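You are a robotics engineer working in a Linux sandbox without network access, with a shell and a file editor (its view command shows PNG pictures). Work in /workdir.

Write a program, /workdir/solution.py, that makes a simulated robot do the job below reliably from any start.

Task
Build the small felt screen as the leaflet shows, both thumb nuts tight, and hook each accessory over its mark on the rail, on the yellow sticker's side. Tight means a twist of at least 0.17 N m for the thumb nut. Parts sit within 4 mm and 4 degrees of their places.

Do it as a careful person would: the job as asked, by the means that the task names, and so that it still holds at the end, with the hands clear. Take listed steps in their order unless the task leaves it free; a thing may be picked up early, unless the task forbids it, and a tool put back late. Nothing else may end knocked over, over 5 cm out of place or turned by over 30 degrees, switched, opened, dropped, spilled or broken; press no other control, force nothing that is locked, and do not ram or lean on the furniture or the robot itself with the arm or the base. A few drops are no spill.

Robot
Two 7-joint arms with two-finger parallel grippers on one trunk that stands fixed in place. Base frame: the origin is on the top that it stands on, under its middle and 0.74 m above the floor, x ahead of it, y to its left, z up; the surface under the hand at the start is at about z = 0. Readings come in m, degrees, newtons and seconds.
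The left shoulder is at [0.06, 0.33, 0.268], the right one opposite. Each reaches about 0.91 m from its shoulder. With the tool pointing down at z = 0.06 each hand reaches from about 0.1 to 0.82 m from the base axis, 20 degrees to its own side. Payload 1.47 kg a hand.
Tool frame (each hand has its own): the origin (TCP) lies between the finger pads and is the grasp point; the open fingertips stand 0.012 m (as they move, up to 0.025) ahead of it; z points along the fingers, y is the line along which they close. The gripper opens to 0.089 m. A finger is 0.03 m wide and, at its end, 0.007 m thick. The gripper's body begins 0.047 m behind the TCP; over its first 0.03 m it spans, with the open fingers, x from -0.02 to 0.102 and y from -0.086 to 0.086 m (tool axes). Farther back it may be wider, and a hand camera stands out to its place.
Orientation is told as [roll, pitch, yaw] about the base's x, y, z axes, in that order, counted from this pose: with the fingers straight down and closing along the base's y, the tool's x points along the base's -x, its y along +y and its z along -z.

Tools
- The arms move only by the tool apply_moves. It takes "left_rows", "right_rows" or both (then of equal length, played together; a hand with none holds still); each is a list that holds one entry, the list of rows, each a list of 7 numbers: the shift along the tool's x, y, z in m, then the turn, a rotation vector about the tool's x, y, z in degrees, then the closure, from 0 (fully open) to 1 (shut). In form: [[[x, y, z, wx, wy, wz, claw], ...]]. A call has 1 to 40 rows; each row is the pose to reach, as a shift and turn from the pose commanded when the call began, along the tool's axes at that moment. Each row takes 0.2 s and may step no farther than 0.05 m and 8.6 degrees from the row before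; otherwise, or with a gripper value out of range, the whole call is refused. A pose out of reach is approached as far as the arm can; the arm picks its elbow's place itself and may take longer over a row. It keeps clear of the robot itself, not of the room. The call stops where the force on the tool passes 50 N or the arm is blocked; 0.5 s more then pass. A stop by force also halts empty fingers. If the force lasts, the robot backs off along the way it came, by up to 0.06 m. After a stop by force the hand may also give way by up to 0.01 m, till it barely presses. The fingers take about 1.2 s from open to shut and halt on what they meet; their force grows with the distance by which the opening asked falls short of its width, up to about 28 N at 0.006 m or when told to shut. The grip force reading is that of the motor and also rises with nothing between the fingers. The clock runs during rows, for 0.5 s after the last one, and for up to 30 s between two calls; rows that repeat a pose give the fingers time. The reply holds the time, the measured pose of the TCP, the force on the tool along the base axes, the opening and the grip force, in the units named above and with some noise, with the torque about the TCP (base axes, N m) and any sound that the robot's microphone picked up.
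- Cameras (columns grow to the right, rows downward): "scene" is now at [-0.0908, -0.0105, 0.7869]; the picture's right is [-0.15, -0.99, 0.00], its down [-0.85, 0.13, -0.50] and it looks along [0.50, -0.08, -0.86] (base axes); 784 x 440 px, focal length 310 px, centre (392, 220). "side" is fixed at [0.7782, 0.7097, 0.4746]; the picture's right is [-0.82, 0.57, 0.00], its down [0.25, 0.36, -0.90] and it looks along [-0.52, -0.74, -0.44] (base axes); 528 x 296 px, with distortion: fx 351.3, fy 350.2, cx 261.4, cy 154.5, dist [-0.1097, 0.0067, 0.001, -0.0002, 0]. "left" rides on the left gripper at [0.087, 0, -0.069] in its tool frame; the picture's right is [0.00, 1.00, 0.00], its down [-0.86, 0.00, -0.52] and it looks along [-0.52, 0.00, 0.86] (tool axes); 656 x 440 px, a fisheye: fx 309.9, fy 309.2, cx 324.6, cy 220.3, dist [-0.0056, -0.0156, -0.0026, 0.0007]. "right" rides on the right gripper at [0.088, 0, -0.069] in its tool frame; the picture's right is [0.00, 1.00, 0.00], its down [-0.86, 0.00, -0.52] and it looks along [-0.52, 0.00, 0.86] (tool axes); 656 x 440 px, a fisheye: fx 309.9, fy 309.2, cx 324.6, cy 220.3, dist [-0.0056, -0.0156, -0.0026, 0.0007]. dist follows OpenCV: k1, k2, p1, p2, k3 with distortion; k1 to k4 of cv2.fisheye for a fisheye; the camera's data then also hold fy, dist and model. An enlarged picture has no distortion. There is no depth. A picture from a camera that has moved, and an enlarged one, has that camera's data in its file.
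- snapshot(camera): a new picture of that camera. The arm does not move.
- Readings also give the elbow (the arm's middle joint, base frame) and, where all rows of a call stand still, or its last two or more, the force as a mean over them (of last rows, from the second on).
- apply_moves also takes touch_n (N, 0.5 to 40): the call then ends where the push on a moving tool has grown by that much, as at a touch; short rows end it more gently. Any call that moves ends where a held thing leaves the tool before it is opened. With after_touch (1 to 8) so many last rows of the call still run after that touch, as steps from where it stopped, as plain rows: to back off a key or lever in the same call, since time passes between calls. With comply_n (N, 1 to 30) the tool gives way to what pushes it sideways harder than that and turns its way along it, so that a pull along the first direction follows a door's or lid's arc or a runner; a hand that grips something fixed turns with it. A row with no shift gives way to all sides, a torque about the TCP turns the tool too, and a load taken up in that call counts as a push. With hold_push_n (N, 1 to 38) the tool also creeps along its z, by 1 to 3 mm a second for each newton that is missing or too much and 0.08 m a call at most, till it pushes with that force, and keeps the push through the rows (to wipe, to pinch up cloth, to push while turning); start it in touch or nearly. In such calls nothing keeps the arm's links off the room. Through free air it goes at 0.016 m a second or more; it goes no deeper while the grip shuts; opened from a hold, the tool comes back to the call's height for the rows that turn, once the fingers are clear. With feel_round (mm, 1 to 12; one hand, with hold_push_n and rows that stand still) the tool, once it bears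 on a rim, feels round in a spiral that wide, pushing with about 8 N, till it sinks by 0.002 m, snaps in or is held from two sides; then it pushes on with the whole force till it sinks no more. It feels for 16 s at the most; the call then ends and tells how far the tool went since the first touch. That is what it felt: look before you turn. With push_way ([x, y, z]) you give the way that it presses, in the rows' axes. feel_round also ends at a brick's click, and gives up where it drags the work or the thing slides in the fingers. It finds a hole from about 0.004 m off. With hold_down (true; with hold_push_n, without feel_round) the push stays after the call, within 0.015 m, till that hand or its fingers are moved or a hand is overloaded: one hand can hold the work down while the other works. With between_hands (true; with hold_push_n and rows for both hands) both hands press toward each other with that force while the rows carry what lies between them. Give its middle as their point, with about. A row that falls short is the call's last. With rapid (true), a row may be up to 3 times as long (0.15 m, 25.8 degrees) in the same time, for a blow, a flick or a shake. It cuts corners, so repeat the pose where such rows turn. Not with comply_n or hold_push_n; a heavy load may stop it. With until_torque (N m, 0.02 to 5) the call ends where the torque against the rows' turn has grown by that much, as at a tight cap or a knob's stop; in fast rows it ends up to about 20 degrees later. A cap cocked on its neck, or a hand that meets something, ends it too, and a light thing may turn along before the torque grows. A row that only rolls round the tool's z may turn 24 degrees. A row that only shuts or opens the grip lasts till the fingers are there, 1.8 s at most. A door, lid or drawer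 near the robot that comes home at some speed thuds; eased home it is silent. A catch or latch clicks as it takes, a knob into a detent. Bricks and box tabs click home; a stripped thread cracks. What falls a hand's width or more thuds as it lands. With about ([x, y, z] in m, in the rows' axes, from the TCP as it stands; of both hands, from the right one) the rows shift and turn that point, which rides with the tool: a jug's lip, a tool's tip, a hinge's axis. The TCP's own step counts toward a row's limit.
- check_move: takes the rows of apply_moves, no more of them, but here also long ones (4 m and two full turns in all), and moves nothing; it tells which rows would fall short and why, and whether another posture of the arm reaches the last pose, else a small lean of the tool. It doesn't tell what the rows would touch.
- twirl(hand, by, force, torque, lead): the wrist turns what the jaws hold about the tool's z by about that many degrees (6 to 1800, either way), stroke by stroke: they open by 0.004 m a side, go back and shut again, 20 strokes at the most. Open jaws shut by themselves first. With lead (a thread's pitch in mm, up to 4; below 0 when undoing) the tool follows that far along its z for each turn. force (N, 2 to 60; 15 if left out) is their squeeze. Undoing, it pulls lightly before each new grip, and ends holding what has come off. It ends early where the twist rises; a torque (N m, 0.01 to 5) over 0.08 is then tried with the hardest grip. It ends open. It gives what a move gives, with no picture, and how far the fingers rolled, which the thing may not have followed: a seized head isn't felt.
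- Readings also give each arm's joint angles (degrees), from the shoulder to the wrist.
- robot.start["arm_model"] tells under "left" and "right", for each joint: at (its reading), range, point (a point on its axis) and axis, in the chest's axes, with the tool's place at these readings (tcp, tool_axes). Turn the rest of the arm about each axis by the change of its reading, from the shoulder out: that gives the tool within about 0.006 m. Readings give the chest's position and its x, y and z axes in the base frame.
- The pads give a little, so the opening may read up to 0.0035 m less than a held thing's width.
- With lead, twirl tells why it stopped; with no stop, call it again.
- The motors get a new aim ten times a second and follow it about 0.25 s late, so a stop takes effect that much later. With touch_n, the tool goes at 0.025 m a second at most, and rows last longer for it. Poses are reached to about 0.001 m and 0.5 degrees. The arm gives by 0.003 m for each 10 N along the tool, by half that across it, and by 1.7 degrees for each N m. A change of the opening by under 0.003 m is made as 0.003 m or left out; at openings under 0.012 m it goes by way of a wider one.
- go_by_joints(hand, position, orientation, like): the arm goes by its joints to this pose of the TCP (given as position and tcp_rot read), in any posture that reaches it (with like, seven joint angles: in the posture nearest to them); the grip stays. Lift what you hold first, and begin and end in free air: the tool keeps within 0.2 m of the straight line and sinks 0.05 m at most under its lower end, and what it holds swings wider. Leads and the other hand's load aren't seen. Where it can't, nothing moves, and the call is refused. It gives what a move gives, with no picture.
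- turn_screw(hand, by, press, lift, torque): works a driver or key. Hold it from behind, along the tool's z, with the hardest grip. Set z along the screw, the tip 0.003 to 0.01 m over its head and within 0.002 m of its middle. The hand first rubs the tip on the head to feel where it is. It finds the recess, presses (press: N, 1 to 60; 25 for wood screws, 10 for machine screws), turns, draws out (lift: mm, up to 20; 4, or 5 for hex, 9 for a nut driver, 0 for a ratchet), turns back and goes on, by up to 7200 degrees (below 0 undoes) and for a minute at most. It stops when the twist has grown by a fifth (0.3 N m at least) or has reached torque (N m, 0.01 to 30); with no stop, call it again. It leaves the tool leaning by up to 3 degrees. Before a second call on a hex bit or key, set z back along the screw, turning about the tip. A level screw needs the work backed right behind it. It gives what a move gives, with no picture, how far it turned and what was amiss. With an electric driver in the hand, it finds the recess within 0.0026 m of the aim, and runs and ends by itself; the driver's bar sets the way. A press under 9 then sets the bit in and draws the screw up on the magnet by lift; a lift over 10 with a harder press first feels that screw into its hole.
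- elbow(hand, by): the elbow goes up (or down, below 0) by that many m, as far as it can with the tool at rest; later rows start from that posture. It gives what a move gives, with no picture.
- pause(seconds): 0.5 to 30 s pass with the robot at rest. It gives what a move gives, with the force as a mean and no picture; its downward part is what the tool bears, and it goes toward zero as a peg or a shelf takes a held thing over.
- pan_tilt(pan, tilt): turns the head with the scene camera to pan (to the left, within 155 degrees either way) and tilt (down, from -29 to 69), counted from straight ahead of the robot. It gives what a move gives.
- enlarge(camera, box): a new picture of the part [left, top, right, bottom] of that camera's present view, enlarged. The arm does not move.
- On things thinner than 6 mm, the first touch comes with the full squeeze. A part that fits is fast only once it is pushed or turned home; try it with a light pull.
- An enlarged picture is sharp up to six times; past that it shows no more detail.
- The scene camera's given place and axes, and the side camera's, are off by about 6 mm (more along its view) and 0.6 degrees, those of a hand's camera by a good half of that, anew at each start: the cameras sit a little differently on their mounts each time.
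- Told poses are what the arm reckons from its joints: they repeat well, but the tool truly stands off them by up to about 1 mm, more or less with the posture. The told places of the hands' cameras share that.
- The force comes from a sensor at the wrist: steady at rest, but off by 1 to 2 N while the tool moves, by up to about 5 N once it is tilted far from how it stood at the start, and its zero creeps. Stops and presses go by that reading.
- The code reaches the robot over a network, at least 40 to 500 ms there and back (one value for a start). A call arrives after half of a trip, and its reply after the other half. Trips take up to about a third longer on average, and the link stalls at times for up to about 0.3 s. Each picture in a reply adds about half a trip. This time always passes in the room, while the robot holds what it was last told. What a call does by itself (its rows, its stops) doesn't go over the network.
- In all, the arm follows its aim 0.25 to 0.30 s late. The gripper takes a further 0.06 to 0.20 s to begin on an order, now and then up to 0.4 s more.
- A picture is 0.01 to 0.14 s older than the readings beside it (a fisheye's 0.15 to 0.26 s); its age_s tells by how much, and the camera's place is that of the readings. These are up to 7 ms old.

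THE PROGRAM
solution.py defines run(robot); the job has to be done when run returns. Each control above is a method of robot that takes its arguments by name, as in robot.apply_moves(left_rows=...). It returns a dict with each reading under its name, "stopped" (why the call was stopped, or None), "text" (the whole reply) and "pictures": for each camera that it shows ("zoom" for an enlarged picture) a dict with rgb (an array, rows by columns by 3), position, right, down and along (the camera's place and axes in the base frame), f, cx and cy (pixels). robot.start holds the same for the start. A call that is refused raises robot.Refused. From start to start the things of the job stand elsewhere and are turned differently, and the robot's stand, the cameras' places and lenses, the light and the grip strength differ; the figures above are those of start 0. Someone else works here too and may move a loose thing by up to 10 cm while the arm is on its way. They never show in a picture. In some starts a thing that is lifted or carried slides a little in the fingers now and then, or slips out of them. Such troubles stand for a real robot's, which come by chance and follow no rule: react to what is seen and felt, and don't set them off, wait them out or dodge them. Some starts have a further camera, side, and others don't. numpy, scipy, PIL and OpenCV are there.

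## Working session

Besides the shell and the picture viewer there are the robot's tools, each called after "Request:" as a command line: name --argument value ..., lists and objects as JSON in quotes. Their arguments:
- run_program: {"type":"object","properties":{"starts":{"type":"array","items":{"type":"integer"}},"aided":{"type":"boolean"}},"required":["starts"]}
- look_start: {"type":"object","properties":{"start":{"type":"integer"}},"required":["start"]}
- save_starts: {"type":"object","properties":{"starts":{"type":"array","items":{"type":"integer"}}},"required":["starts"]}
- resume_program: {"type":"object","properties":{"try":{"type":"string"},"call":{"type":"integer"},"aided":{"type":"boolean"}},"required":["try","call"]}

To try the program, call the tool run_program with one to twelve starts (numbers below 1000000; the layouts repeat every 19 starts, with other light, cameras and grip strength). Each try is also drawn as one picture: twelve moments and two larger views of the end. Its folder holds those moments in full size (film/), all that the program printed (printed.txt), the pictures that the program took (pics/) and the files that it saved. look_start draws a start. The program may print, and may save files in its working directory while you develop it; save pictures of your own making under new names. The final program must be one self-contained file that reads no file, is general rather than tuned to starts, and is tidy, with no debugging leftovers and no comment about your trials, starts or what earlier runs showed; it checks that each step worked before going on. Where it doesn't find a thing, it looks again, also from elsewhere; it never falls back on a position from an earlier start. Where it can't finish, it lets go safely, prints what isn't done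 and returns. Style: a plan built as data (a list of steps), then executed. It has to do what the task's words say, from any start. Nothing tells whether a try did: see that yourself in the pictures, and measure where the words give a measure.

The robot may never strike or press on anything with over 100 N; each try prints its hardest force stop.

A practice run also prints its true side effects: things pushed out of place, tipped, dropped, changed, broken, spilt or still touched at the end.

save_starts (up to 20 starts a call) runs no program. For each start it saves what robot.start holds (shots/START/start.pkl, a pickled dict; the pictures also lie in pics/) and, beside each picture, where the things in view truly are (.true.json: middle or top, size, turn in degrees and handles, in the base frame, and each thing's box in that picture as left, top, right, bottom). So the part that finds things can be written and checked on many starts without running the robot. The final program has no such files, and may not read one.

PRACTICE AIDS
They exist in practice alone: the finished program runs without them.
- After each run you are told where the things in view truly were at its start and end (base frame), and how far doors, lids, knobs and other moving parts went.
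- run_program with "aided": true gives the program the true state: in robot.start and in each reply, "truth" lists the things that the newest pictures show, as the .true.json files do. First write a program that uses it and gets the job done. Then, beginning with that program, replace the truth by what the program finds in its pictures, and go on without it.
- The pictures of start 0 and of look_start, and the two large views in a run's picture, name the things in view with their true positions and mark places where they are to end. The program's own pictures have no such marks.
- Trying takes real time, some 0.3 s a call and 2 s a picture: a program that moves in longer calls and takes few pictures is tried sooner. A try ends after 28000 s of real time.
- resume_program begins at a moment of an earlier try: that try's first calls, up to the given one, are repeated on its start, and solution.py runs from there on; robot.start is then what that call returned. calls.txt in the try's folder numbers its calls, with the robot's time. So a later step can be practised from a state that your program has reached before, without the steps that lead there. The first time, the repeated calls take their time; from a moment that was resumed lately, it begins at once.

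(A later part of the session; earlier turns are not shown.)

```bash
cd /workdir && cat dev/src/40_motion.py dev/src/45_things.py
```

```text
# ---------------------------------------------------------------- the arms

def read_pose(reply, side):
    roll, pitch, yaw = reply[side + "_tcp_rot"]
    return frame(*reply[side + "_position"], yaw, pitch, roll) @ FINGERS_DOWN


def camera_pose(data):
    pose = frame(*data["position"])
    pose[:3, :3] = Rotation.from_matrix(np.transpose([data["right"], data["down"], data["along"]])).as_matrix()
    return pose


class Chain:
    """An arm's joints and links, from the robot's description of them."""

    def __init__(self, start, side):
        model, turn = start["arm_model"][side], np.array(start["chest axes"])
        self.rest = np.array(model["at"])
        self.limits = np.array(model["range"])
        self.points = np.array(model["point"]) @ turn + start["chest position"]
        self.axes = np.array(model["axis"]) @ turn
        self.axes /= lengths(self.axes)[:, None]
        self.twists = np.zeros((7, 4, 4))
        self.twists[:, :3, :3] = np.cross(np.eye(3), self.axes[:, None])
        self.twists[:, :3, 3] = np.cross(self.points, self.axes)
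        self.tool = read_pose(start, side)
        self.shoulder = self.points[1]
        shoulder, upper, elbow, wrist, flange = self.points[[1, 2, 3, 5, 6]]
        forearm = wrist + self.axes[4] * ((elbow - wrist) @ self.axes[4])
        limbs = [(1, shoulder, upper, 0.075), (3, elbow, forearm, 0.07), (3, forearm, wrist, 0.06),
                 (5, flange - 0.03 * self.tool[:3, 2], flange - 0.11 * self.tool[:3, 2], 0.05)]
        self.balls = [(link, np.linspace(a, b, int(lengths(b - a) / 0.05) + 2), radius)
                      for link, a, b, radius in limbs]

    def links(self, joints):
        """How each link has moved since the start, for a list of postures."""
        angles = np.radians(np.atleast_2d(joints) - self.rest)[..., None, None]
        moved = np.eye(4) + np.sin(angles) * self.twists + (1 - np.cos(angles)) * (self.twists @ self.twists)
        for joint in range(1, 7):
            moved[:, joint] = moved[:, joint - 1] @ moved[:, joint]
        return moved

    def tool_poses(self, joints):
        return self.links(joints)[:, 6] @ self.tool

    def limbs(self, joints):
        """Centres (by posture) and radii of balls that cover the arm."""
        links = self.links(joints)
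        centres = [carry_all(links[:, link], points) for link, points, _ in self.balls]
        return np.concatenate(centres, 1), np.concatenate([[radius] * len(p) for _, p, radius in self.balls])

    def postures(self, pose):
        """Postures that reach the pose with room to spare, those with the elbow highest first."""
        x, y = pose[:2, 3] - 0.2 * pose[:2, 2] - self.shoulder[:2]
        swivels = np.array([0.0, -25.0, 25.0, -50.0, 50.0])
        joints = np.tile([np.degrees(np.arctan2(y, x)) * self.axes[0, 2], 0, 0, 120, 0, 60, 0], (len(swivels), 1))
        joints[:, 2] = swivels
        joints[:, 0] -= swivels
        free = [0, 1, 3, 4, 5, 6]
        for turn in range(22):
            links = self.links(joints)
            tools = links[:, 6] @ self.tool
            axes = np.einsum("njab,jb->nja", links[..., :3, :3], self.axes)
            points = np.einsum("njab,jb->nja", links[..., :3, :3], self.points) + links[..., :3, 3]
            twist = Rotation.from_matrix(pose[:3, :3] @ tools[:, :3, :3].transpose(0, 2, 1)).as_rotvec()
            error = np.c_[pose[:3, 3] - tools[:, :3, 3], 0.2 * twist]
            if turn < 2:
                joints[:, 6] += np.degrees((twist * axes[:, 6]).sum(1))
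                continue
            if lengths(error).max() < 0.02 * MM:
                break
            slopes = np.concatenate([np.cross(axes, tools[:, None, :3, 3] - points), 0.2 * axes], 2)[:, free]
            step = np.linalg.solve(slopes @ slopes.transpose(0, 2, 1) + 1e-5 * np.eye(6), slopes @ error[..., None])
            joints[:, free] += np.degrees(step[..., 0] / np.maximum(np.abs(step).max(1) / 0.35, 1))
        joints = wrap(joints)
        spare = np.minimum(joints - self.limits[:, 0], self.limits[:, 1] - joints) > (5, 5, 5, 5, 5, 5, 9)
        return joints[(lengths(error) < 0.2 * MM) & spare.all(1) & (joints[:, 3] > 32) & (np.abs(joints[:, 4]) < 100)]


class Arm:
    """Moves one arm and takes pictures with its camera.

    load is the thing in its fingers, hold that thing's pose in the tool's axes, and berths are the
    poses that it came from and is bound for.
    """

    def __init__(self, robot, side):
        self.robot, self.side = robot, side
        self.chain = Chain(robot.start, side)
        self.read(robot.start)
        self.aim = self.pose
        self.closure = 0.0
        self.lens = robot.start["pictures"][side]
        self.mount = inverse(self.pose) @ camera_pose(self.lens)
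        self.load, self.hold, self.berths = None, None, []
        self.base = Obstacles()
        self.base.add(frame(*self.chain.shoulder[:2]), (0, 0, 0), (0, 0, 0.15), 0.062)
        self.base.add(frame(*self.chain.shoulder), (0, 0, -0.07), (0, 0, 0), 0.095)

    def read(self, reply):
        self.reply = reply
        self.pose = read_pose(reply, self.side)
        self.joints = np.array(reply[self.side + "_joint angles"], float)
        self.force = np.array(reply.get(self.side + "_mean force", reply[self.side + "_force"]), float)
        self.width = reply[self.side + "_width"]

    def call(self, control, **arguments):
        """Runs one of the robot's controls and tells why it stopped, if it did."""
        try:
            self.read(getattr(self.robot, control)(**arguments))
        except self.robot.Refused as refusal:
            raise Refusal(f"the {self.side} arm cannot do that ({refusal})") from None
        self.aim, stopped = self.pose, self.reply["stopped"]
        log("  " + control, self.side, {k: v for k, v in arguments.items() if np.ndim(v) == 0 and k != "hand"} or "", show(self.pose), self.force, self.width, stopped or "", level=2)  #D
        if self.load and (self.width < 2.5 * MM or "left the tool" in (stopped or "")):
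            thing, self.load = self.load, None
            log("SLIPPED", thing.name, "after", self.reply["t"] - DEBUG["lifted"], "s", show(self.pose @ self.hold), "from", show(thing.pose))  #D
            below = level(self.pose @ self.hold)
            thing.pose = next((pose for pose in self.berths[::-1] if lengths((pose - below)[:2, 3]) < 0.06), below)
            thing.lost = True
            raise Mishap(f"the {thing.name} slipped out of the fingers")
        return stopped

    def rows(self, vectors):
        return {self.side + "_rows": [[[*map(float, vector[:3]), *map(float, np.degrees(vector[3:])), self.closure]
                                       for vector in vectors]]}

    def play(self, vectors, **options):
        """Runs rows of shift and turn, and keeps track of the pose that the arm aims at."""
        aim, before = self.aim @ nudge(vectors[-1]), self.force
        stopped = self.call("apply_moves", **self.rows(vectors), **options)
        distance, angle = gap_between(self.pose, aim)
        pressing = lengths(self.force - before) > 1.5 and distance < 8 * MM
        if not stopped and (pressing or (distance < 1.6 * MM and angle < 0.7)):
            self.aim = aim
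        return stopped

    def move(self, goal, pace=20 * MM, rest=1, **options):
        """Goes straight to the pose, by pace for each row, and rests there for some rows."""
        way = as_vector(inverse(self.aim) @ goal)
        count = int(np.clip(np.ceil(max(lengths(way[:3]) / pace, np.degrees(lengths(way[3:])) / 6)), 1, 40 - rest))
        return self.play([way * min(row / count, 1) for row in range(1, count + rest + 1)], **options)

    def reach(self, goal, pace=20 * MM, **options):
        """As move, but the arm has to get there."""
        stopped = self.move(goal, pace, **options)
        distance, angle = gap_between(self.pose, goal)
        if stopped or distance > 3 * MM or angle > 2:
            raise Setback(f"the {self.side} hand fell short ({stopped or 'out of reach'})")

    def steer(self, goal, point, pace=2 * MM, **options):
        """Goes to the pose, and shifts the hand till the point (in its axes) is over its place."""
        aim = goal
        for _ in range(3):
            self.reach(aim, pace, **options)
            miss = (carry(goal, point) - carry(self.pose, point)) * (1, 1, 0)
            if np.abs(miss).max() < 0.55 * MM:
                break
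            aim = shifted(aim, miss * 0.8)

    def rise(self, height, pace=8 * MM, **options):
        self.reach(raised(self.aim, height), pace, **options)

    def open_to(self, width):
        self.closure = float(np.clip(1 - width / FULL_OPENING, 0, 1))
        self.play(np.zeros((3, 6)))

    def swing(self, joints):
        """Goes to the posture joint by joint, in hops that are short enough to be nearly straight."""
        count = int(np.max(np.abs(joints - self.joints) / (35, 25, 35, 30, 35, 35, 120))) + 1
        for hop in np.linspace(self.joints, joints, count + 1)[1:]:
            goal = self.chain.tool_poses(hop)[0]
            turn = Rotation.from_matrix((goal @ FINGERS_DOWN)[:3, :3]).as_euler("xyz", degrees=True)
            try:
                stopped = self.call("go_by_joints", hand=self.side, position=goal[:3, 3].tolist(),
                                    orientation=turn.tolist(), like=hop.tolist())
            except Refusal:
                log("NOTE hop refused", self.side, show(goal))  #D
                stopped = self.move(goal, touch_n=10)
            if stopped or gap_between(self.pose, goal)[0] > 10 * MM:
                raise Setback(f"the {self.side} arm was stopped ({stopped or 'out of reach'})")

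    def may_reach(self, pose):
        """Asks the robot whether it would let the hand go to the pose."""
        rows = self.rows([as_vector(inverse(self.aim) @ pose)])
        text = self.robot.check_move(**rows)["text"]
        return "every row is in reach" in text or "another posture of the arm reaches" in text

    def photograph(self, covers, points=None, margin=15 * MM):
        """An enlarged picture round the points, or the whole view if they fill much of it."""
        view, half = View(self.lens, self.pose @ self.mount), np.inf
        if points is not None:
            points = np.atleast_2d(points)
            pixels = np.clip(view.project(points), 0, view.size)
            half = max(np.ptp(pixels, axis=0).max() / 2 + margin / view.pixel_size(points.mean(0)), 50)
        if half > 150:
            data = self.robot.snapshot(camera=self.side)["pictures"][self.side]
        else:
            middle = np.clip((pixels.min(0) + pixels.max(0)) / 2, half, view.size - half)
            box = [int(value) for value in (*(middle - half), *(middle + half))]
            data = self.robot.enlarge(camera=self.side, box=box)["pictures"]["zoom"]
        hand = self.hand_and_load(camera=False)
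        return Picture(data, view.eye, lambda: hand + covers())

    def hand_and_load(self, camera=True):
        """Their shapes and poses."""
        load = [(self.load.shape, self.pose @ self.hold)] if self.load else []
        return [(gripper_shape(round(self.width, 3), camera), self.pose), *load]


# ---------------------------------------------------------------- free space

class Obstacles:
    """Boxes with a rounded margin, which also serve as balls and upright rods."""

    def __init__(self):
        self.poses, self.halves, self.radii = np.zeros((0, 4, 4)), np.zeros((0, 3)), np.zeros(0)

    def add(self, pose, low, high, radius=0.0):
        low, high = np.array(low, float), np.array(high, float)
        self.poses = np.vstack([self.poses, [shifted(pose, pose[:3, :3] @ (low + high) / 2)]])
        self.halves = np.vstack([self.halves, (high - low) / 2])
        self.radii = np.r_[self.radii, radius]

    def add_thing(self, shape, pose):
        for low, high in shape.solids():
            self.add(pose, low, high)
        return self

    def add_limbs(self, chain, joints):
        centres, radii = chain.limbs(joints)
        for centre, radius in zip(centres[0], radii):
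            self.add(frame(*centre), (0, 0, 0), (0, 0, 0), radius + 15 * MM)
        return self

    def distance(self, points, radii=0.0):
        """The least gap between the points, or balls round them, and the obstacles; 0.1 at most."""
        points, least = points.reshape(-1, 3).T.copy(), 0.1
        radii = np.tile(radii, points.shape[1] // np.size(radii))
        middles = self.poses[:, :3, 3]
        bounds = lengths(middles - np.clip(middles, points.min(1), points.max(1))) - lengths(self.halves) - self.radii
        for index in np.argsort(bounds):
            if bounds[index] - radii.max() > least:
                break
            local = self.poses[index, :3, :3].T @ (points - middles[index, :, None])
            beyond = np.abs(local) - self.halves[index, :, None]
            gaps = np.sqrt((np.maximum(beyond, 0) ** 2).sum(0)) + np.minimum(beyond.max(0), 0) - radii
            least = min(least, gaps.min() - self.radii[index])
        return least


# ---------------------------------------------------------------- the things of the job

@dataclass(eq=False)
class Grip:
    """One way to hold a thing: the tool's pose in the thing's axes."""
    pose: np.ndarray
    width: float
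    cost: float
    for_fitting: bool

    @property
    def opening(self):
        return round(self.width + 13 * MM, 3)

    def eased(self):
        """The grip itself and then, unless it is for fitting, with less and less of the pads on the thing."""
        easings = [(0, 0)] if self.for_fitting else itertools.product((0, 3, 6, 9), (0, -4, 4, -9, 9))
        for back, aside in sorted(easings, key=lambda easing: np.abs(easing).sum()):
            yield replace(self, pose=self.pose @ frame(aside * MM, 0, -back * MM), cost=self.cost + (back + abs(aside)) / 7)


def fitting_grips(floor, width, yaws, leans):
    """Grips from above with the fingertips down to a height (mm), leaning about the closing line."""
    for yaw, lean in itertools.product(yaws, {*leans, *np.negative(leans)}):
        share = np.sin(np.radians(lean)) * MM
        tips = frame(yaw=yaw) @ frame(-14 * share, 0, floor * MM + 16 * abs(share), pitch=lean)
        yield Grip(tips @ FINGERS_DOWN @ frame(z=-fingertip_reach(width * MM)), width * MM, 0.0, True)


def grips_all_round(point, width, yaws=(0, 180), roll=0, depth=11):
    """Grips on a point from all round the closing line, which is the thing's y turned by yaw and
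    roll, with the fingertips past the point by depth; all in mm."""
    for yaw, lean in itertools.product(yaws, range(0, 360, 15)):
        pinch = frame(*np.array(point) * MM, roll=roll) @ frame(yaw=yaw, pitch=lean) @ FINGERS_DOWN
        yield Grip(pinch @ frame(z=depth * MM - fingertip_reach(width * MM)), width * MM, 2 - depth / 7, False)


class Thing:
    """turns are the yaws at which it looks the same, sights the points (mm) that fix its pose, and
    tumbles the pitches and rolls at which it can lie on the table other than upright.

    pose is where it is or, while it is lost, where it most likely is.
    """

    def __init__(self, shape, turns=(0,), sights=(), tumbles=(), grips=()):
        self.shape, self.turns = shape, turns
        self.sights = np.array(sights) * MM
        rests = sorted([frame(), *(frame(pitch=pitch, roll=roll) for pitch, roll in tumbles)], key=tilt)
        self.rests = [raised(rest, -carry(rest, shape.corners())[:, 2].min()) for rest in rests[1:]]
        self.rests.insert(0, frame())
        self.grips = list(itertools.chain(*grips))
        self.name, self.pose, self.lost = None, None, False

    def offset(self, pose, other, points=None):
        """How far the points, or else the corners, at one pose lie from those at the other."""
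        points = self.shape.corners() if points is None else points
        return min(lengths(carry(pose @ frame(yaw=turn), points) - carry(other, points)).max() for turn in self.turns)

    def shows_yaw(self, pose):
        return len(self.turns) < 3 or abs(pose[2, 2]) < 0.9

    def usable_grips(self, poses, fitting=False):
        """The grips to which a hand can come down at all these poses, each with its cost; the cheapest first."""
        own, usable = Obstacles().add_thing(self.shape, frame()), []

        def is_free(grip):
            shut, opened = (carry(grip.pose, gripper_shape(width).skin) for width in (grip.width, grip.opening))
            return all(carry(pose, shut)[:, 2].min() > 1.2 * MM for pose in poses) and all(
                own.distance(opened + pose[2, :3] * height) > 1 * MM for pose in poses for height in (0, 0.02, 0.04))

        for grip in self.grips:
            hands = np.array(poses) @ grip.pose
            leans = [180 - tilt(hand) for hand in hands]
            if grip.for_fitting >= fitting and max(leans) < 62 and np.abs(hands[:, 2, 1]).max() < 0.35:
                usable += [(eased.cost + np.mean(leans) / 14, eased)
                           for eased in itertools.islice(filter(is_free, grip.eased()), 1)]
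        return sorted(usable, key=lambda entry: entry[0])


def accessory(colour, width, height, depth, rim):
    shape = accessory_shape(colour, width, height, depth, rim)
    profile = ConvexHull(shape.corners()[:, 1:])
    rolls = [np.degrees(np.arctan2(-y, -z)) for (y, z, _), ends in zip(profile.equations, profile.simplices)
             if z > -0.99 and lengths(np.subtract(*profile.points[ends])) > 18 * MM]
    body, thickness = -12 - depth / 2, rim or 5.5
    grips = [fitting_grips(max(height - 24, rim + 2.5), 27, (0, 180), (0, 14, 28)),
             grips_all_round((0, 0, height - 8), 27),
             grips_all_round((0, -12, height - 12), width - 2, (90, 270)),
             grips_all_round((0, body, thickness / 2), width - 1, (90, 270)),
             grips_all_round((0, body, max(rim / 2, 10)), depth + 3.4),
             grips_all_round((0, body - 2, thickness / 2), thickness, roll=90)]
    return Thing(shape, sights=[(0, -10, height - 10)], grips=grips,
                 tumbles=[(90, 0), (-90, 0), *((0, roll) for roll in rolls)])


def long_part(shape, sight, rolls, floor):
    """A part that lies along x. Two hands can hold it at once, a little to either side of its middle."""
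    _, width, height = np.ptp(shape.corners(), axis=0) / MM
    grips = [fitting_grips(floor, width, (0, 180), (0, 14))]
    for x in (-40, 40):
        grips += [grips_all_round((x, 0, min(floor + 11, height - 5)), width), grips_all_round((x, 0, height / 2), height, roll=90)]
    return Thing(shape, (0, 180), [(-135, 0, sight), (135, 0, sight)], [(0, roll) for roll in rolls], grips)


def post():
    grips = []
    for width, yaws in ((20, (0, 180)), (26, (90, 270))):
        grips += [fitting_grips(124, width, yaws, (0, 14, 28)), grips_all_round((0, 0, 138), width, yaws)]
    return Thing(post_shape(), (0, 180), [(0, 0, 150)], [(0, 90), (90, 0)], grips)


def nut():
    turns = range(0, 360, 30)
    return Thing(nut_shape(), turns, [(0, 0, 15)], [(0, 68), (0, 90), (0, 180)],
                 [fitting_grips(6, 25, turns, (0,)), *(grips_all_round((0, 0, 16), 25, turns, 0, d) for d in (11, 3))])


def make_things():
    things = {
        "leaflet": Thing(leaflet_shape()),
        "foot": Thing(foot_shape(), sights=[(-150, 12.5, 25), (150, 12.5, 25)]),
        "post holder": Thing(post_holder_shape(), (0, 180)),
        "panel holder": Thing(panel_holder_shape(), (0, 180)),
        "first post": post(),
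        "second post": post(),
        "grey panel": long_part(panel_shape("grey"), 55, [90], 38),
        "blue panel": long_part(panel_shape("blue"), 55, [90], 38),
        "rail": long_part(rail_shape(), 14, [90, 180], 2),
        "first nut": nut(),
        "second nut": nut(),
        "pen cup": accessory("red", 46, 93, 41, 75),
        "card pocket": accessory("yellow", 50, 68, 31, 40),
        "clip dish": accessory("green", 48, 53, 47, 20),
        "headset hook": accessory("purple", 26, 73, 48, 0),
    }
    for name, thing in things.items():
        thing.name = name
    return things


# What is looked for as one group at the start, with each member's place in it.
GROUPS = [
    {"leaflet": frame()},
    {"foot": frame()},
    {"blue panel": frame(0, 0.024, 0.012), "grey panel": frame(0, -0.024, 0.012), "panel holder": frame()},
    {"post holder": frame(), "first post": frame(0, -0.035, 0.012), "second post": frame(0, 0.035, 0.012)},
    *({name: frame()} for name in ("rail", "pen cup", "card pocket", "clip dish", "headset hook",
                                   "first nut", "second nut")),
]


def leader(group):
    return next(iter(group))
```

```bash
cd /workdir && cat dev/src/50_bench.py
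```

```text
# ---------------------------------------------------------------- getting about and finding things

SAFE_HEIGHT = 0.40
ON_TABLE = (5, 5, 0.7, 0.1, 0.1, 4)
FROM_AFAR = (5, 5, 3, 0.1, 0.1, 4)
LEANING = (5, 5, 8, 6, 6, 4)
OVERLOOKS = (30, -10, -45), (55, 10, -28, -60)


class Bench:
    """The arms and what is known of the things; moves the hands through free space and looks."""

    def __init__(self, robot):
        self.robot = robot
        self.arms = [Arm(robot, "right"), Arm(robot, "left")]
        self.things = make_things()
        self.groups = [dict(group) for group in GROUPS]
        self.body = {arm: self.body_seen_by(arm) for arm in self.arms}

    def other(self, arm):
        return self.arms[arm is self.arms[0]]

    def standing(self, but=()):
        held = [arm.load for arm in self.arms]
        return [thing for thing in self.things.values()
                if thing.pose is not None and thing not in held and thing not in but]

    def covers(self):
        return [(thing.shape, thing.pose) for thing in self.standing(self.lost())]

    def lost(self):
        return [thing for thing in self.things.values() if thing.lost]

    def body_seen_by(self, arm):
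        """What an arm has to keep clear of on the robot: the head's mast and the other arm at rest."""
        body, other = Obstacles(), self.other(arm)
        body.add(frame(), (-0.03, 0, 0), (0, 0, 0.8), 0.045)
        body.add(frame(), (0, -0.03, 0.1), (0.07, 0.03, 0.17))
        body.add(frame(*other.chain.shoulder[:2]), (0, 0, 0), (0, 0, 0.15), 0.068)
        body.add(frame(*other.chain.shoulder), (0, 0, -0.06), (0, 0, 0), 0.12)
        return body.add_limbs(other.chain, other.chain.postures(self.lookout(other, 70))[0])

    def obstacles(self, but=(), extra=()):
        """The things, and the room behind the leaflet, where other work stands."""
        obstacles = Obstacles()
        for shape, pose in [(thing.shape, thing.pose) for thing in self.standing(but)] + list(extra):
            obstacles.add_thing(shape, pose)
        if self.things["leaflet"].pose is not None:
            obstacles.add(self.things["leaflet"].pose, (-0.9, 0.1, 0), (0.9, 0.6, 0.3))
        return obstacles

    def clearance(self, arm, postures, obstacles, opening=None, loaded=True):
        """The least gap that the arm, its gripper and its load keep at these postures."""
        tools, limbs = arm.chain.tool_poses(postures), arm.chain.limbs(postures)
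        hand = carry_all(tools, gripper_shape(round(arm.width if opening is None else opening, 3)).skin)
        lowest = hand[..., 2].min()
        gaps = [obstacles.distance(hand), obstacles.distance(*limbs), self.body[arm].distance(hand),
                self.body[arm].distance(*limbs), arm.base.distance(hand)]
        if loaded and arm.load:
            load = carry_all(tools @ arm.hold, arm.load.shape.skin)
            gaps += [obstacles.distance(load), self.body[arm].distance(load), arm.base.distance(load)]
            lowest = min(lowest, load[..., 2].min())
        return min(*gaps, 10 * lowest, lowest + 15 * MM)

    def is_barred(self, arm, poses):
        """Whether the robot keeps the hand from one of the poses for being too near to itself."""
        hand = carry_all(np.array(poses), gripper_shape(0.04).skin)
        if min(self.body[arm].distance(hand), arm.base.distance(hand)) > 35 * MM:
            return False
        self.park(self.other(arm))
        return not all(arm.may_reach(pose) for pose in poses)

    def overhead(self, arm, joints, height, pull):
        """A posture like this one with the hand at least so high, and drawn toward the roomy middle
        of its range by the share pull, or by more if it takes that."""
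        pose = arm.chain.tool_poses(joints)[0]
        if pose[2, 3] >= height and not pull:
            return joints
        inward = (0.44, 0.6 * arm.chain.shoulder[1]) - pose[:2, 3]
        for share in np.linspace(pull, 1, 5):
            postures = arm.chain.postures(shifted(pose, [*share * inward, max(0, height - pose[2, 3])]))
            postures = [posture for posture in postures if np.abs(posture - joints).max() < 100]
            if postures:
                return min(postures, key=lambda posture: lengths(posture - joints))
        return joints

    def gap_along(self, arm, stops, obstacles):
        legs = [np.linspace(a, b, int(np.abs(b - a).max() / 3) + 2) for a, b in zip(stops, stops[1:])]
        return min(self.clearance(arm, leg, obstacles) for leg in legs)

    def sidestep(self, arm, joints, obstacles):
        """A posture a little way off that has more room round it and above it."""
        pose, least = arm.chain.tool_poses(joints)[0], min(5 * MM, self.clearance(arm, joints, obstacles) - 0.5 * MM)
        ways = [frame(yaw=yaw, pitch=-pitch)[:3, 0] for yaw in range(0, 360, 45) for pitch in (10, 55)]
        best = -np.inf, joints
        for way in [-pose[:3, 2], *ways]:
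            posture = min(arm.chain.postures(shifted(pose, 0.06 * way)), key=lambda p: lengths(p - joints), default=joints)
            if np.abs(posture - joints).max() < 40 and self.gap_along(arm, [joints, posture], obstacles) > least:
                room = self.gap_along(arm, [posture, self.overhead(arm, posture, 0.3, 0)], obstacles)
                best = max(best, (room + self.clearance(arm, posture, obstacles), posture), key=lambda step: step[0])
        return best[1]

    def routes(self, arm, goal):
        """Ways to the pose, from direct to roundabout, each with its stops, its least gap and
        the gap wished for."""
        other = self.other(arm)
        obstacles = self.obstacles(extra=other.hand_and_load()).add_limbs(other.chain, other.joints)
        hang = carry(arm.hold, arm.load.shape.corners())[:, 2].max() if arm.load else 0.025
        lowest = 0.115 + hang if gap_between(arm.pose, goal)[0] > 0.08 else 0.0
        heights = [lowest, *(height for height in (0.22, 0.3, 0.38, 0.46) if height > lowest)]
        climbs = [(first, second) for first, second in itertools.combinations_with_replacement(heights, 2)
                  if arm.load or first == second]
        ends = sorted(arm.chain.postures(goal), key=lambda end: abs(end[2]) + abs(end[6] - arm.joints[6]) / 8)[:2]
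        way_out, ways_in = [arm.joints], [[end] for end in ends]
        for _ in range(3):
            for pulls, way_in in itertools.product(((0, 0), (0.4, 0), (0, 0.4), (0.4, 0.4), (0.9, 0.9)), ways_in):
                tightest = self.clearance(arm, [arm.joints, way_in[-1]], obstacles)
                for first, second in climbs:
                    stops = [*way_out, self.overhead(arm, way_out[-1], first, pulls[0]),
                             self.overhead(arm, way_in[0], second, pulls[1]), *way_in]
                    gap = self.gap_along(arm, stops, obstacles)
                    if gap >= min(3 * MM, max(tightest, min(0, self.clearance(arm, arm.joints, obstacles))) - 1 * MM):
                        yield stops, gap, min(25 * MM, 0.8 * tightest)
            way_out.append(self.sidestep(arm, way_out[-1], obstacles))
            ways_in = [[self.sidestep(arm, way_in[0], obstacles), *way_in] for way_in in ways_in]

    def travel(self, arm, goal):
        """Takes the hand to the pose by the lowest way that keeps well clear of everything."""
        best = -np.inf, None
        for stops, gap, enough in self.routes(arm, goal):
            best = max(best, (gap, stops), key=lambda route: route[0])
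            if gap >= enough > 0:
                break
        log("travel", arm.side, show(goal), "gap", best[0])  #D
        if best[1] is None:
            raise Setback(f"there is no free way for the {arm.side} hand")
        for stop in best[1][1:]:
            if np.abs(stop - arm.joints).max() > 3:
                arm.swing(stop)
        arm.reach(goal)

    def lookout(self, arm, azimuth):
        """The pose high over the table from which a hand overlooks it, turned outward by azimuth."""
        x, y = arm.chain.shoulder[:2]
        return frame(x, y, SAFE_HEIGHT, azimuth * np.sign(y)) @ frame(0.4, yaw=180, pitch=22) @ FINGERS_DOWN

    def park(self, arm):
        goal = self.lookout(arm, 70)
        if gap_between(arm.pose, goal)[0] > 0.02:
            self.travel(arm, goal)

    def viewpoint(self, arm, point, yaw, distance, aside):
        """A free pose from which the hand's camera sees the point, as near to this yaw as can be.
        While something is lost, the hand stays above all that can stand on the table."""
        obstacles, screens = self.obstacles(), self.obstacles(self.lost())
        lowest = 0.23 if self.lost() else 0.0
        ray = np.array([-0.3, aside, 1.0]) / np.hypot(1.044, aside)
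        turns = [(turn, tilt, more) for turn in (0, 180, 45, -45, 90, -90, 135, -135)
                 for tilt in (0, -18, 18, -35, 35) for more in (0, 0.04, 0.09, 0.16)]
        for turn, tilt, more in sorted(turns, key=lambda t: min(abs(t[0]), 70) / 25 + abs(t[1]) / 18 + t[2] / 0.05):
            pose = frame(*point, yaw + turn, tilt) @ FINGERS_DOWN @ frame(*-(arm.mount[:3, 3] + (distance + more) * ray))
            postures, eye = arm.chain.postures(pose), (pose @ arm.mount)[:3, 3]
            if (len(postures) and pose[2, 3] > lowest and self.clearance(arm, postures[0], obstacles) > 18 * MM
                    and screens.distance(np.linspace(eye, point, 30)[:-6]) > 4 * MM):
                return pose
        raise Setback(f"the {arm.side} hand's camera cannot get near enough")

    def look(self, arm, point, yaw, distance, margin, aside=0.0):
        self.travel(arm, self.viewpoint(arm, point, yaw, distance, aside))
        return arm.photograph(self.covers, point, margin)

    def best_match(self, pictures, shape, guess, distance, angle, doubt=ON_TABLE):
        """The rating and the pose near the guess that goes best with the pictures."""
        starts = [guess]
        for picture in pictures:
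            starts += itertools.islice(search(picture, shape, guess, distance, angle), 2)
        poses = [fit(pictures, shape, start, doubt, 3 * MM) for start in starts]
        best = max(((likeness(pictures, shape, pose), pose) for pose in poses),
                   key=lambda match: match[0] - lengths(carry(match[1] - guess, shape.middle)))
        for picture in pictures * (len(pictures) < 4): dump("match", picture, (shape, best[1]))  #D
        log("match", best[0], show(best[1]), "moved", show(inverse(guess) @ best[1]))  #D
        return best

    def group_shape(self, group):
        if len(group) == 1 and np.allclose(group[leader(group)], frame()):
            return self.things[leader(group)].shape
        shape = Shape()
        for name, place in group.items():
            shape.include(self.things[name].shape, place)
        return shape

    def set_group(self, group, pose):
        for name, place in group.items():
            self.things[name].pose, self.things[name].lost = pose @ place, False

    def group_of(self, thing):
        return next(group for group in self.groups if thing.name in group)

    def regroup(self, thing, group, place):
        del self.group_of(thing)[thing.name]
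        group[thing.name] = place
        self.groups = [other for other in self.groups if other and other is not group] + [group]

    def lose(self, thing, reason):
        """Has the thing looked for again, and apart from it what it stood with."""
        for name in self.group_of(thing):
            self.things[name].lost = True
        self.regroup(thing, {}, frame())
        return Mishap(f"the {thing.name} {reason}")

    def overlook(self, azimuths):
        """Pictures of the table from high up, by both hands' cameras."""
        pictures = []
        for arm in self.arms:
            self.park(self.other(arm))
            for azimuth in azimuths:
                self.travel(arm, self.lookout(arm, azimuth))
                pictures.append(arm.photograph(self.covers))
        return pictures

    def pick_out(self, pictures, group, rests):
        """The poses on the whole table that look like the group; the best first, by how well the
        pictures agree on them."""
        thing, shape = self.things[leader(group)], self.group_shape(group)
        others, finds = self.obstacles(self.lost()), []
        for (index, picture), rest in itertools.product(enumerate(pictures), rests):
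            starts = search(picture, shape, shifted(rest, (0.42, -0.1, 0)), 0.7, 180 * thing.shows_yaw(rest))
            free = (start for start in itertools.islice(starts, 40) if others.distance(carry(start, shape.skin)) > -11 * MM)
            for start in itertools.islice(free, 3):
                pose = fit([picture], shape, start, FROM_AFAR, 4 * MM)
                pose[2] = start[2]
                seen = fit([picture], shape, pose, FROM_AFAR, 3 * MM)
                rating, in_view = picture.edge_agreement(shape, seen)
                rating *= picture.colour_agreement(shape, seen) * min(1, in_view / 0.7)
                finds.append((rating * (1 - picture.spill(shape, pose)) ** 2, index, pose))

        def score(rating, _, pose):
            return rating * sum(max([rating ** 2 for rating, source, other in finds
                                     if source == index and thing.offset(pose, other) < 30 * MM], default=0)
                                for index in range(len(pictures)))

        ranked = []
        for find in sorted(finds, key=lambda find: -score(*find)):
            if score(*find) > 0.02 and all(lengths(carry(find[2] - pose, shape.middle)) > 30 * MM for pose in ranked):
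                ranked.append(find[2])
                if len(ranked) < 4: log("pick out", thing.name, score(*find), show(find[2]))  #D
        return ranked

    def recognise(self, pictures, group, guess, rests, distance):
        """The rating and the pose of the best match near the guess, lying in any of these ways or leaning."""
        thing, shape = self.things[leader(group)], self.group_shape(group)
        others, middle = self.obstacles(self.lost()), carry(guess, shape.middle)

        def plausible(pose):
            in_view = np.mean([picture.edge_agreement(shape, pose)[1] for picture in pictures])
            return min(1, in_view / 0.4) * (others.distance(carry(pose, shape.skin)) > -3.5 * MM)

        starts = [guess] + [shifted(rest, (middle - carry(rest, shape.middle)) * (1, 1, 0))
                            for rest in rests if np.abs(rest[2] - guess[2]).max() > 0.003]
        matches = [self.best_match(pictures, shape, start, distance, 180 * thing.shows_yaw(start)) for start in starts]
        for _, pose in sorted(matches, key=lambda match: -match[0])[:3 * (len(pictures) > 1)]:
            leaning = fit(pictures, shape, pose, LEANING, 8 * MM, frame(*carry(pose, shape.middle)))
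            matches.append((likeness(pictures, shape, leaning) - 0.08, leaning))
        log("recognise", thing.name, np.array([m[0] for m in matches], float))  #D
        return max([(rating * plausible(pose), pose) for rating, pose in matches],
                   key=lambda match: match[0] * (1.15 if tilt(match[1]) < 10 else 1))

    def inspect(self, group, pose, rests, distance):
        """Searches round the pose in one wide view and checks the find in two from either side.
        Gives the group's pose if it is there."""
        shape = self.group_shape(group)
        radius = lengths(shape.corners() - shape.middle).max()
        arm = min(self.arms, key=lambda arm: abs(lengths((pose[:3, 3] - arm.chain.shoulder)[:2]) - 0.35))
        self.park(self.other(arm))
        for distance, asides in ((distance, [0]), (15 * MM, [-0.35, 0.35])):
            middle = carry(pose, shape.middle)
            try:
                pictures = [self.look(arm, middle, heading(pose), 0.33 - middle[2] / 2, radius + distance, aside)
                            for aside in asides]
            except Setback:
                return None
            rating, pose = self.recognise(pictures, group, pose, rests, distance)
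            log("INSPECT" + str(len(asides)), leader(group), rating, show(pose), off_truth(self.things[leader(group)], pose @ group[leader(group)]))  #D
            for picture in pictures: dump("inspect", picture, (shape, pose)); stash(leader(group), picture, pose=pose, width=arm.width)  #D
        return pose if rating > 0.5 else None

    def guesses(self, group, rests):
        """Where a group may be and how far from there: where it was last, then wherever it seems
        to be in pictures of the whole table, then in more of them from elsewhere."""
        name, pictures = leader(group), []
        if self.things[name].pose is not None:
            yield self.things[name].pose @ inverse(group[name]), 0.11
        for azimuths in OVERLOOKS:
            pictures += self.overlook(azimuths)
            yield from ((pose, 0.06) for pose in self.pick_out(pictures, group, rests)[:4])

    def locate(self, group, rests):
        """Makes sure where a group is, and tells whether it was found; if not, it stays lost."""
        for name in group:
            self.things[name].lost = True
        for guess, distance in self.guesses(group, rests):
            pose = self.inspect(group, guess, rests, distance)
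            if pose is not None:
                self.set_group(group, pose)
                return True
        return False

    def survey(self):
        """Finds the things and sets the hands' cameras right."""
        for arm in self.arms:
            arm.rise(SAFE_HEIGHT - arm.pose[2, 3], 20 * MM)
        pictures = []
        for azimuths in OVERLOOKS:
            missing = [group for group in self.groups if self.things[leader(group)].pose is None]
            pictures += self.overlook(azimuths) if missing else []
            for group in missing:
                for pose in self.pick_out(pictures, group, [frame()])[:1]:
                    self.set_group(group, pose)
        for name in ("leaflet", "foot"):
            if self.things[name].pose is None:
                raise Setback(f"the {name} is not to be seen")
        for arm in self.arms[::-1]:
            self.calibrate(arm)
        for group in self.groups[2:]:
            self.locate(group, [frame()])

    def calibrate(self, arm):
        """Corrects the camera's mount by views of the foot, or of a nearer thing, from all round."""
        self.park(self.other(arm))
        handy = arm.chain.shoulder * (1, 0.5, 0) + (0.35, 0, 0)
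        nearest = sorted((thing for thing in self.standing() if thing.shape.colour in HUES),
                         key=lambda thing: lengths(thing.pose[:3, 3] - handy))
        for thing in [self.things["foot"], *nearest]:
            point = min(carry(thing.pose, thing.sights), key=lambda point: lengths(point - handy))
            if lengths((point - arm.chain.shoulder)[:2]) > 0.58:
                continue
            pictures, poses = [], []
            for turn, distance in ((0, 0.3), (90, 0.17), (180, 0.3), (270, 0.17), (180, 0.17)):
                try:
                    picture = self.look(arm, point, heading(thing.pose) + turn, distance, distance / 2.5)
                except Setback:
                    continue
                rating, pose = self.best_match([picture], thing.shape, thing.pose, 25 * MM, 5, (5, 5, 4, 0.4, 0.4, 3))
                if rating > 0.4:
                    pictures.append(picture)
                    poses.append(pose)
            if len(pictures) >= 3:
                correction, thing.pose = fit_mount(pictures, thing.shape, poses)
                arm.mount = arm.mount @ correction
                return
        raise Setback(f"the {arm.side} hand's camera could not be set right")
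```

```bash
cd /workdir && cat dev/src/60_hands.py
```

```text
# ---------------------------------------------------------------- picking up and putting down

HELD_FAST = (1, 0.4, 0.2, 0.3, 0.15, 0.3)
HELD_LOOSE = (2, 0.6, 3, 0.6, 3, 0.6)


@dataclass
class Choice:
    """Which arm takes which thing by which grip, and where to: into the screen if fitting, else onto the table."""
    cost: float = np.inf
    thing: Thing = None
    arm: Arm = None
    grip: Grip = None
    goal: np.ndarray = None
    fitting: bool = False


def cheapest(choices):
    return min(choices, key=lambda choice: choice.cost, default=Choice())


class Handler(Bench):
    """Chooses grips, takes things up and sets them down."""

    def __init__(self, robot):
        super().__init__(robot)
        self.failures = collections.defaultdict(list)
        self.last_try = None

    def effort(self, arm, pose, opening, obstacles, rise=0.05):
        """How awkward it is for the arm to come down to this pose; infinite where it can't."""
        stops = []
        for height in np.linspace(0, rise, int(rise / 0.1) + 2):
            postures = arm.chain.postures(raised(pose, height))
            if not len(postures):
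                return np.inf
            stops.append(min(postures, key=lambda posture: lengths(posture - stops[-1])) if stops else postures[0])
        way = np.vstack([np.linspace(a, b, 4) for a, b in zip(stops, stops[1:])])
        gap = self.clearance(arm, way, obstacles, opening, loaded=False)
        if gap < 1 * MM or np.abs(np.diff(stops, axis=0)).max() > 60:
            return np.inf
        barred = self.is_barred(arm, [pose, raised(pose, rise)])
        swivel, bend, roll = np.abs(way[:, 2]).max(), way[:, 3], np.abs(way[:, 6]).max()
        return (max(0, 14 - gap / MM) / 3 + swivel / 60 + max(0, bend.max() - 163) / 8 + max(0, 80 - bend.min()) / 25
                + max(0, roll - 145) / 30 + 12 * barred)

    def choose(self, thing, pose, goals, fitting):
        """The easiest way to take the thing from the pose to one of the goals, which all lie alike."""
        if not goals:
            return Choice()
        obstacles = self.obstacles([thing])
        rise = self.free_height(carry(goals[0], thing.shape.skin), obstacles) + 20 * MM
        best, efforts = Choice(), {}

        def effort(arm, hand, opening, rise):
            key = arm, (hand.round(4) + 0.0).tobytes(), opening
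            if key not in efforts:
                efforts[key] = self.effort(arm, hand, opening, obstacles, rise)
            return efforts[key]

        for (cost, grip), arm in itertools.product(thing.usable_grips([pose, goals[0]], fitting), self.arms):
            cost += self.grudge(thing, arm, pose @ grip.pose)
            if cost < best.cost:
                cost += effort(arm, pose @ grip.pose, grip.opening, self.hover_height(thing, pose, grip))
            for goal in goals:
                if cost < best.cost:
                    total = cost + effort(arm, goal @ grip.pose, grip.opening, rise)
                    best = cheapest([best, Choice(total, thing, arm, grip, goal, fitting)])
        return best

    @staticmethod
    def hover_height(thing, pose, grip):
        """How far above its grip the hand is clear of the thing."""
        return carry(pose, thing.shape.corners())[:, 2].max() + 50 * MM - (pose @ grip.pose)[2, 3]

    def grudge(self, thing, arm, hand):
        """What speaks against a hand's pose: that the same or a similar one has failed."""
        return sum(0.8 + 3 * max(0, 1 - gap_between(hand, failed)[1] / 40)
                   for failed in self.failures[thing, arm])

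    def close_views(self, arm, thing, yaw):
        aside = 0.3 * (len(thing.sights) > 1)
        return [self.look(arm, point, yaw, 0.2, 0.07, aside) for point in carry(thing.pose, thing.sights)]

    def update(self, thing, rating, pose):
        """Takes over a pose that the pictures confirm; else the thing counts as lost."""
        if rating < 0.35:
            raise self.lose(thing, "is not where it was")
        thing.pose = pose

    def take(self, choice):
        """Looks at the thing from near by, grips it and lifts it clear."""
        thing, arm, grip = choice.thing, choice.arm, choice.grip
        self.last_try = thing, arm, thing.pose @ grip.pose
        log("TAKE", thing.name, arm.side, choice.cost, show(grip.pose))  #D
        self.park(self.other(arm))
        arm.open_to(grip.opening)
        pictures = self.close_views(arm, thing, heading(thing.pose @ grip.pose @ FINGERS_DOWN))
        self.update(thing, *self.best_match(pictures, thing.shape, thing.pose, 20 * MM, 12 * thing.shows_yaw(thing.pose)))
        self.travel(arm, raised(thing.pose @ grip.pose, self.hover_height(thing, thing.pose, grip)))
        picture = arm.photograph(self.covers, carry(thing.pose @ grip.pose, (0, 0, 0.015)), 50 * MM)
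        pose = fit([picture], thing.shape, thing.pose, (1, 1, 0.4, 0.1, 0.1, 0.3), 2 * MM)
        dump("last look", picture, (thing.shape, pose))  #D
        log("last look", rate([picture], thing.shape, pose), show(inverse(thing.pose) @ pose), off_truth(thing, pose))  #D
        self.update(thing, rate([picture], thing.shape, pose), pose)
        self.regroup(thing, {}, frame())
        self.grasp(arm, thing, grip)
        self.withdraw(arm)

    @staticmethod
    def grasp(arm, thing, grip):
        """Goes the last bit to the thing and shuts the fingers on it."""
        thing.lost = True
        arm.reach(thing.pose @ grip.pose, 4 * MM, touch_n=6)
        arm.open_to(0)
        if not -4.5 * MM < arm.width - grip.width < 2 * MM:
            raise Setback(f"the grip on the {thing.name} failed")
        thing.lost = False
        arm.load, arm.hold, arm.berths = thing, inverse(arm.pose) @ thing.pose, [thing.pose]
        arm.hold[1, 3] = inverse(grip.pose)[1, 3]
        DEBUG["lifted"] = arm.reply.get("t", 0)  #D

    def check_hold(self, arm, pictures):
        """Measures how the load sits in the fingers; it may have slid down or swung in them.

        A panel is squashed by the grip and seen edge on, so only its sideways place shows.
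        """
        thing, held, pinch = arm.load, arm.pose @ arm.hold, arm.pose @ frame(z=0.015)

        def sag(pose):
            return np.abs(carry(pose - held, thing.shape.corners())[:, 2]).max()

        if "panel" in thing.name:
            shape, pose = panel_shape("plain", min(arm.width / MM, 9)), held
            shape.members = thing.shape.members
        else:
            shape = thing.shape
            poses = [fit(pictures, shape, raised(held, -drop * MM), HELD_LOOSE, 2.5 * MM, pinch) for drop in (0, 4, 8, 12)]
            pose = max(poses, key=lambda pose: rate(pictures, shape, pose) - 8 * sag(pose))
        loose = pose  #D
        if sag(pose) < 3.2 * MM:
            pose = fit(pictures, shape, held, HELD_FAST, 2.5 * MM, pinch)
        else: log("NOTE slide", thing.name, arm.reply.get("t", 0) - DEBUG["lifted"], show(inverse(held) @ pose), off_truth(thing, pose))  #D
        log("hold", rate(pictures, shape, pose), show(inverse(held) @ pose), "sag", sag(loose) * 1e3, off_truth(thing, pose).lower() if "panel" in thing.name else off_truth(thing, pose))  #D
        for picture in pictures: dump("hold", picture, (shape, pose))  #D
        arm.hold = inverse(arm.pose) @ pose

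    @staticmethod
    def free_height(points, obstacles):
        """How far the points have to rise to be clear of the obstacles."""
        heights = np.arange(30 * MM, 0.2, 10 * MM)
        return next((height for height in heights if obstacles.distance(points + (0, 0, height)) > 20 * MM), 0.2)

    def withdraw(self, arm):
        """Lifts the hand straight up till it is clear, or its load is."""
        skin = carry(arm.hold, arm.load.shape.skin) if arm.load else gripper_shape(round(arm.width, 3)).skin
        arm.move(raised(arm.aim, self.free_height(carry(arm.pose, skin), self.obstacles())), 5 * MM)

    def release(self, arm):
        """Lets go of what is between the fingers and lifts the hand clear."""
        if arm.load:
            arm.load.pose, arm.load = arm.pose @ arm.hold, None
        if arm.closure == 1:
            arm.open_to(arm.width + 12 * MM)
        self.withdraw(arm)

    def free_spots(self, thing, rest, near, extra):
        """Poses for the thing on the table amid the other things, the roomiest and nearest first."""
        obstacles = self.obstacles([thing], extra)
        corners = [carry(other.pose, other.shape.corners())[:, :2] for other in self.standing([self.things["leaflet"]])]
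        columns = np.array([(-0.04, 0), *(arm.chain.shoulder[:2] for arm in self.arms)])
        amid = Delaunay(np.vstack([*corners, columns]))
        centred, spots = shifted(rest, carry(rest, thing.shape.middle) * (-1, -1, 0)), []
        for x, y, yaw in itertools.product(np.arange(0.14, 0.6, 0.03), np.arange(-0.6, 0.6, 0.03), range(0, 360, 45)):
            pose = frame(x, y, 0, yaw) @ centred
            if amid.find_simplex(carry(pose, thing.shape.corners())[:, :2]).min() >= 0:
                gap = obstacles.distance(carry(pose, thing.shape.skin[::3]))
                cramped = max(0, 0.26 - lengths(columns - (x, y)).min())
                if gap > 20 * MM:
                    spots.append((lengths((x, y) - near[:2]) + 8 * max(0, 0.07 - gap) + 8 * cramped, pose))
        return [pose for _, pose in sorted(spots, key=lambda spot: spot[0])]

    def set_down(self, arm, spot):
        """Stands the load on the table; it has to be looked at again before it is taken."""
        thing = arm.load
        arm.berths.append(spot)
        self.travel(arm, raised(spot @ inverse(arm.hold), 40 * MM))
        self.check_hold(arm, [arm.photograph(self.covers)])
        arm.move(raised(spot @ inverse(arm.hold), 12 * MM), 4 * MM, touch_n=4)
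        if not arm.move(raised(arm.aim, -22 * MM), 1 * MM, rest=0, touch_n=3):
            raise Setback(f"the {thing.name} does not reach the table")
        log("set down", thing.name, show(inverse(spot) @ arm.pose @ arm.hold), arm.force)  #D
        self.release(arm)
        thing.pose, thing.lost = spot, True

    def meetings(self, giver, taker):
        """Grips for the taker that are nearer to the load's top than the giver's, each with a pose
        of the load in the air at which both hands lean down toward it."""
        thing, held = giver.load, inverse(giver.hold)
        hand = Obstacles().add_thing(gripper_shape(round(giver.width, 3)), held)
        for rest in thing.rests:
            for _, grip in thing.usable_grips([rest]):
                up, across = -held[:3, 2] - grip.pose[:3, 2], held[:3, 2] - grip.pose[:3, 2]
                skin = carry(grip.pose, gripper_shape(grip.opening).skin)
                if not 0.5 < lengths(across) < 1.5 or hand.distance(skin) < 20 * MM:
                    continue
                up, across = up / lengths(up), across / lengths(across) * np.sign(taker.chain.shoulder[1])
                turned = frame()
                turned[:3, :3] = np.cross(across, up), across, up
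                turned[:3, 3] = -carry(turned, (held + grip.pose)[:3, 3] / 2)
                for x, yaw in itertools.product((0.36, 0.28, 0.44), (0, 30, -30)):
                    yield grip, frame(x, 0, 0.36, yaw) @ turned

    def hand_over(self, giver):
        """Passes the load to the other hand if that gets it more nearly upright. Gives the arm that has it."""
        taker, thing, obstacles = self.other(giver), giver.load, self.obstacles()
        for grip, pose in self.meetings(giver, taker):
            if (self.effort(giver, pose @ inverse(giver.hold), giver.width, obstacles) < 4
                    and self.effort(taker, pose @ grip.pose, grip.opening, obstacles) < 4):
                break
        else:
            return giver
        self.travel(giver, pose @ inverse(giver.hold))
        taker.open_to(grip.opening)
        self.travel(taker, pose @ grip.pose @ frame(z=-0.07))
        picture = taker.photograph(giver.hand_and_load)
        thing.pose = fit([picture], thing.shape, giver.pose @ giver.hold, (2, 3, 3, 1, 2, 1), 8 * MM,
                         pose @ frame(*thing.shape.middle))
        dump("meeting", picture, (thing.shape, thing.pose))  #D
        log("meeting", rate([picture], thing.shape, thing.pose), show(inverse(giver.pose @ giver.hold) @ thing.pose), off_truth(thing, thing.pose))  #D
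        try:
            self.grasp(taker, thing, grip)
            taker.berths = []
        finally:
            leaver = giver if taker.load else taker
            leaver.load = None
            leaver.open_to(min(leaver.width + 13 * MM, FULL_OPENING))
            leaver.move(leaver.aim @ frame(z=-0.07), 8 * MM)
            self.park(leaver)
        return taker
```

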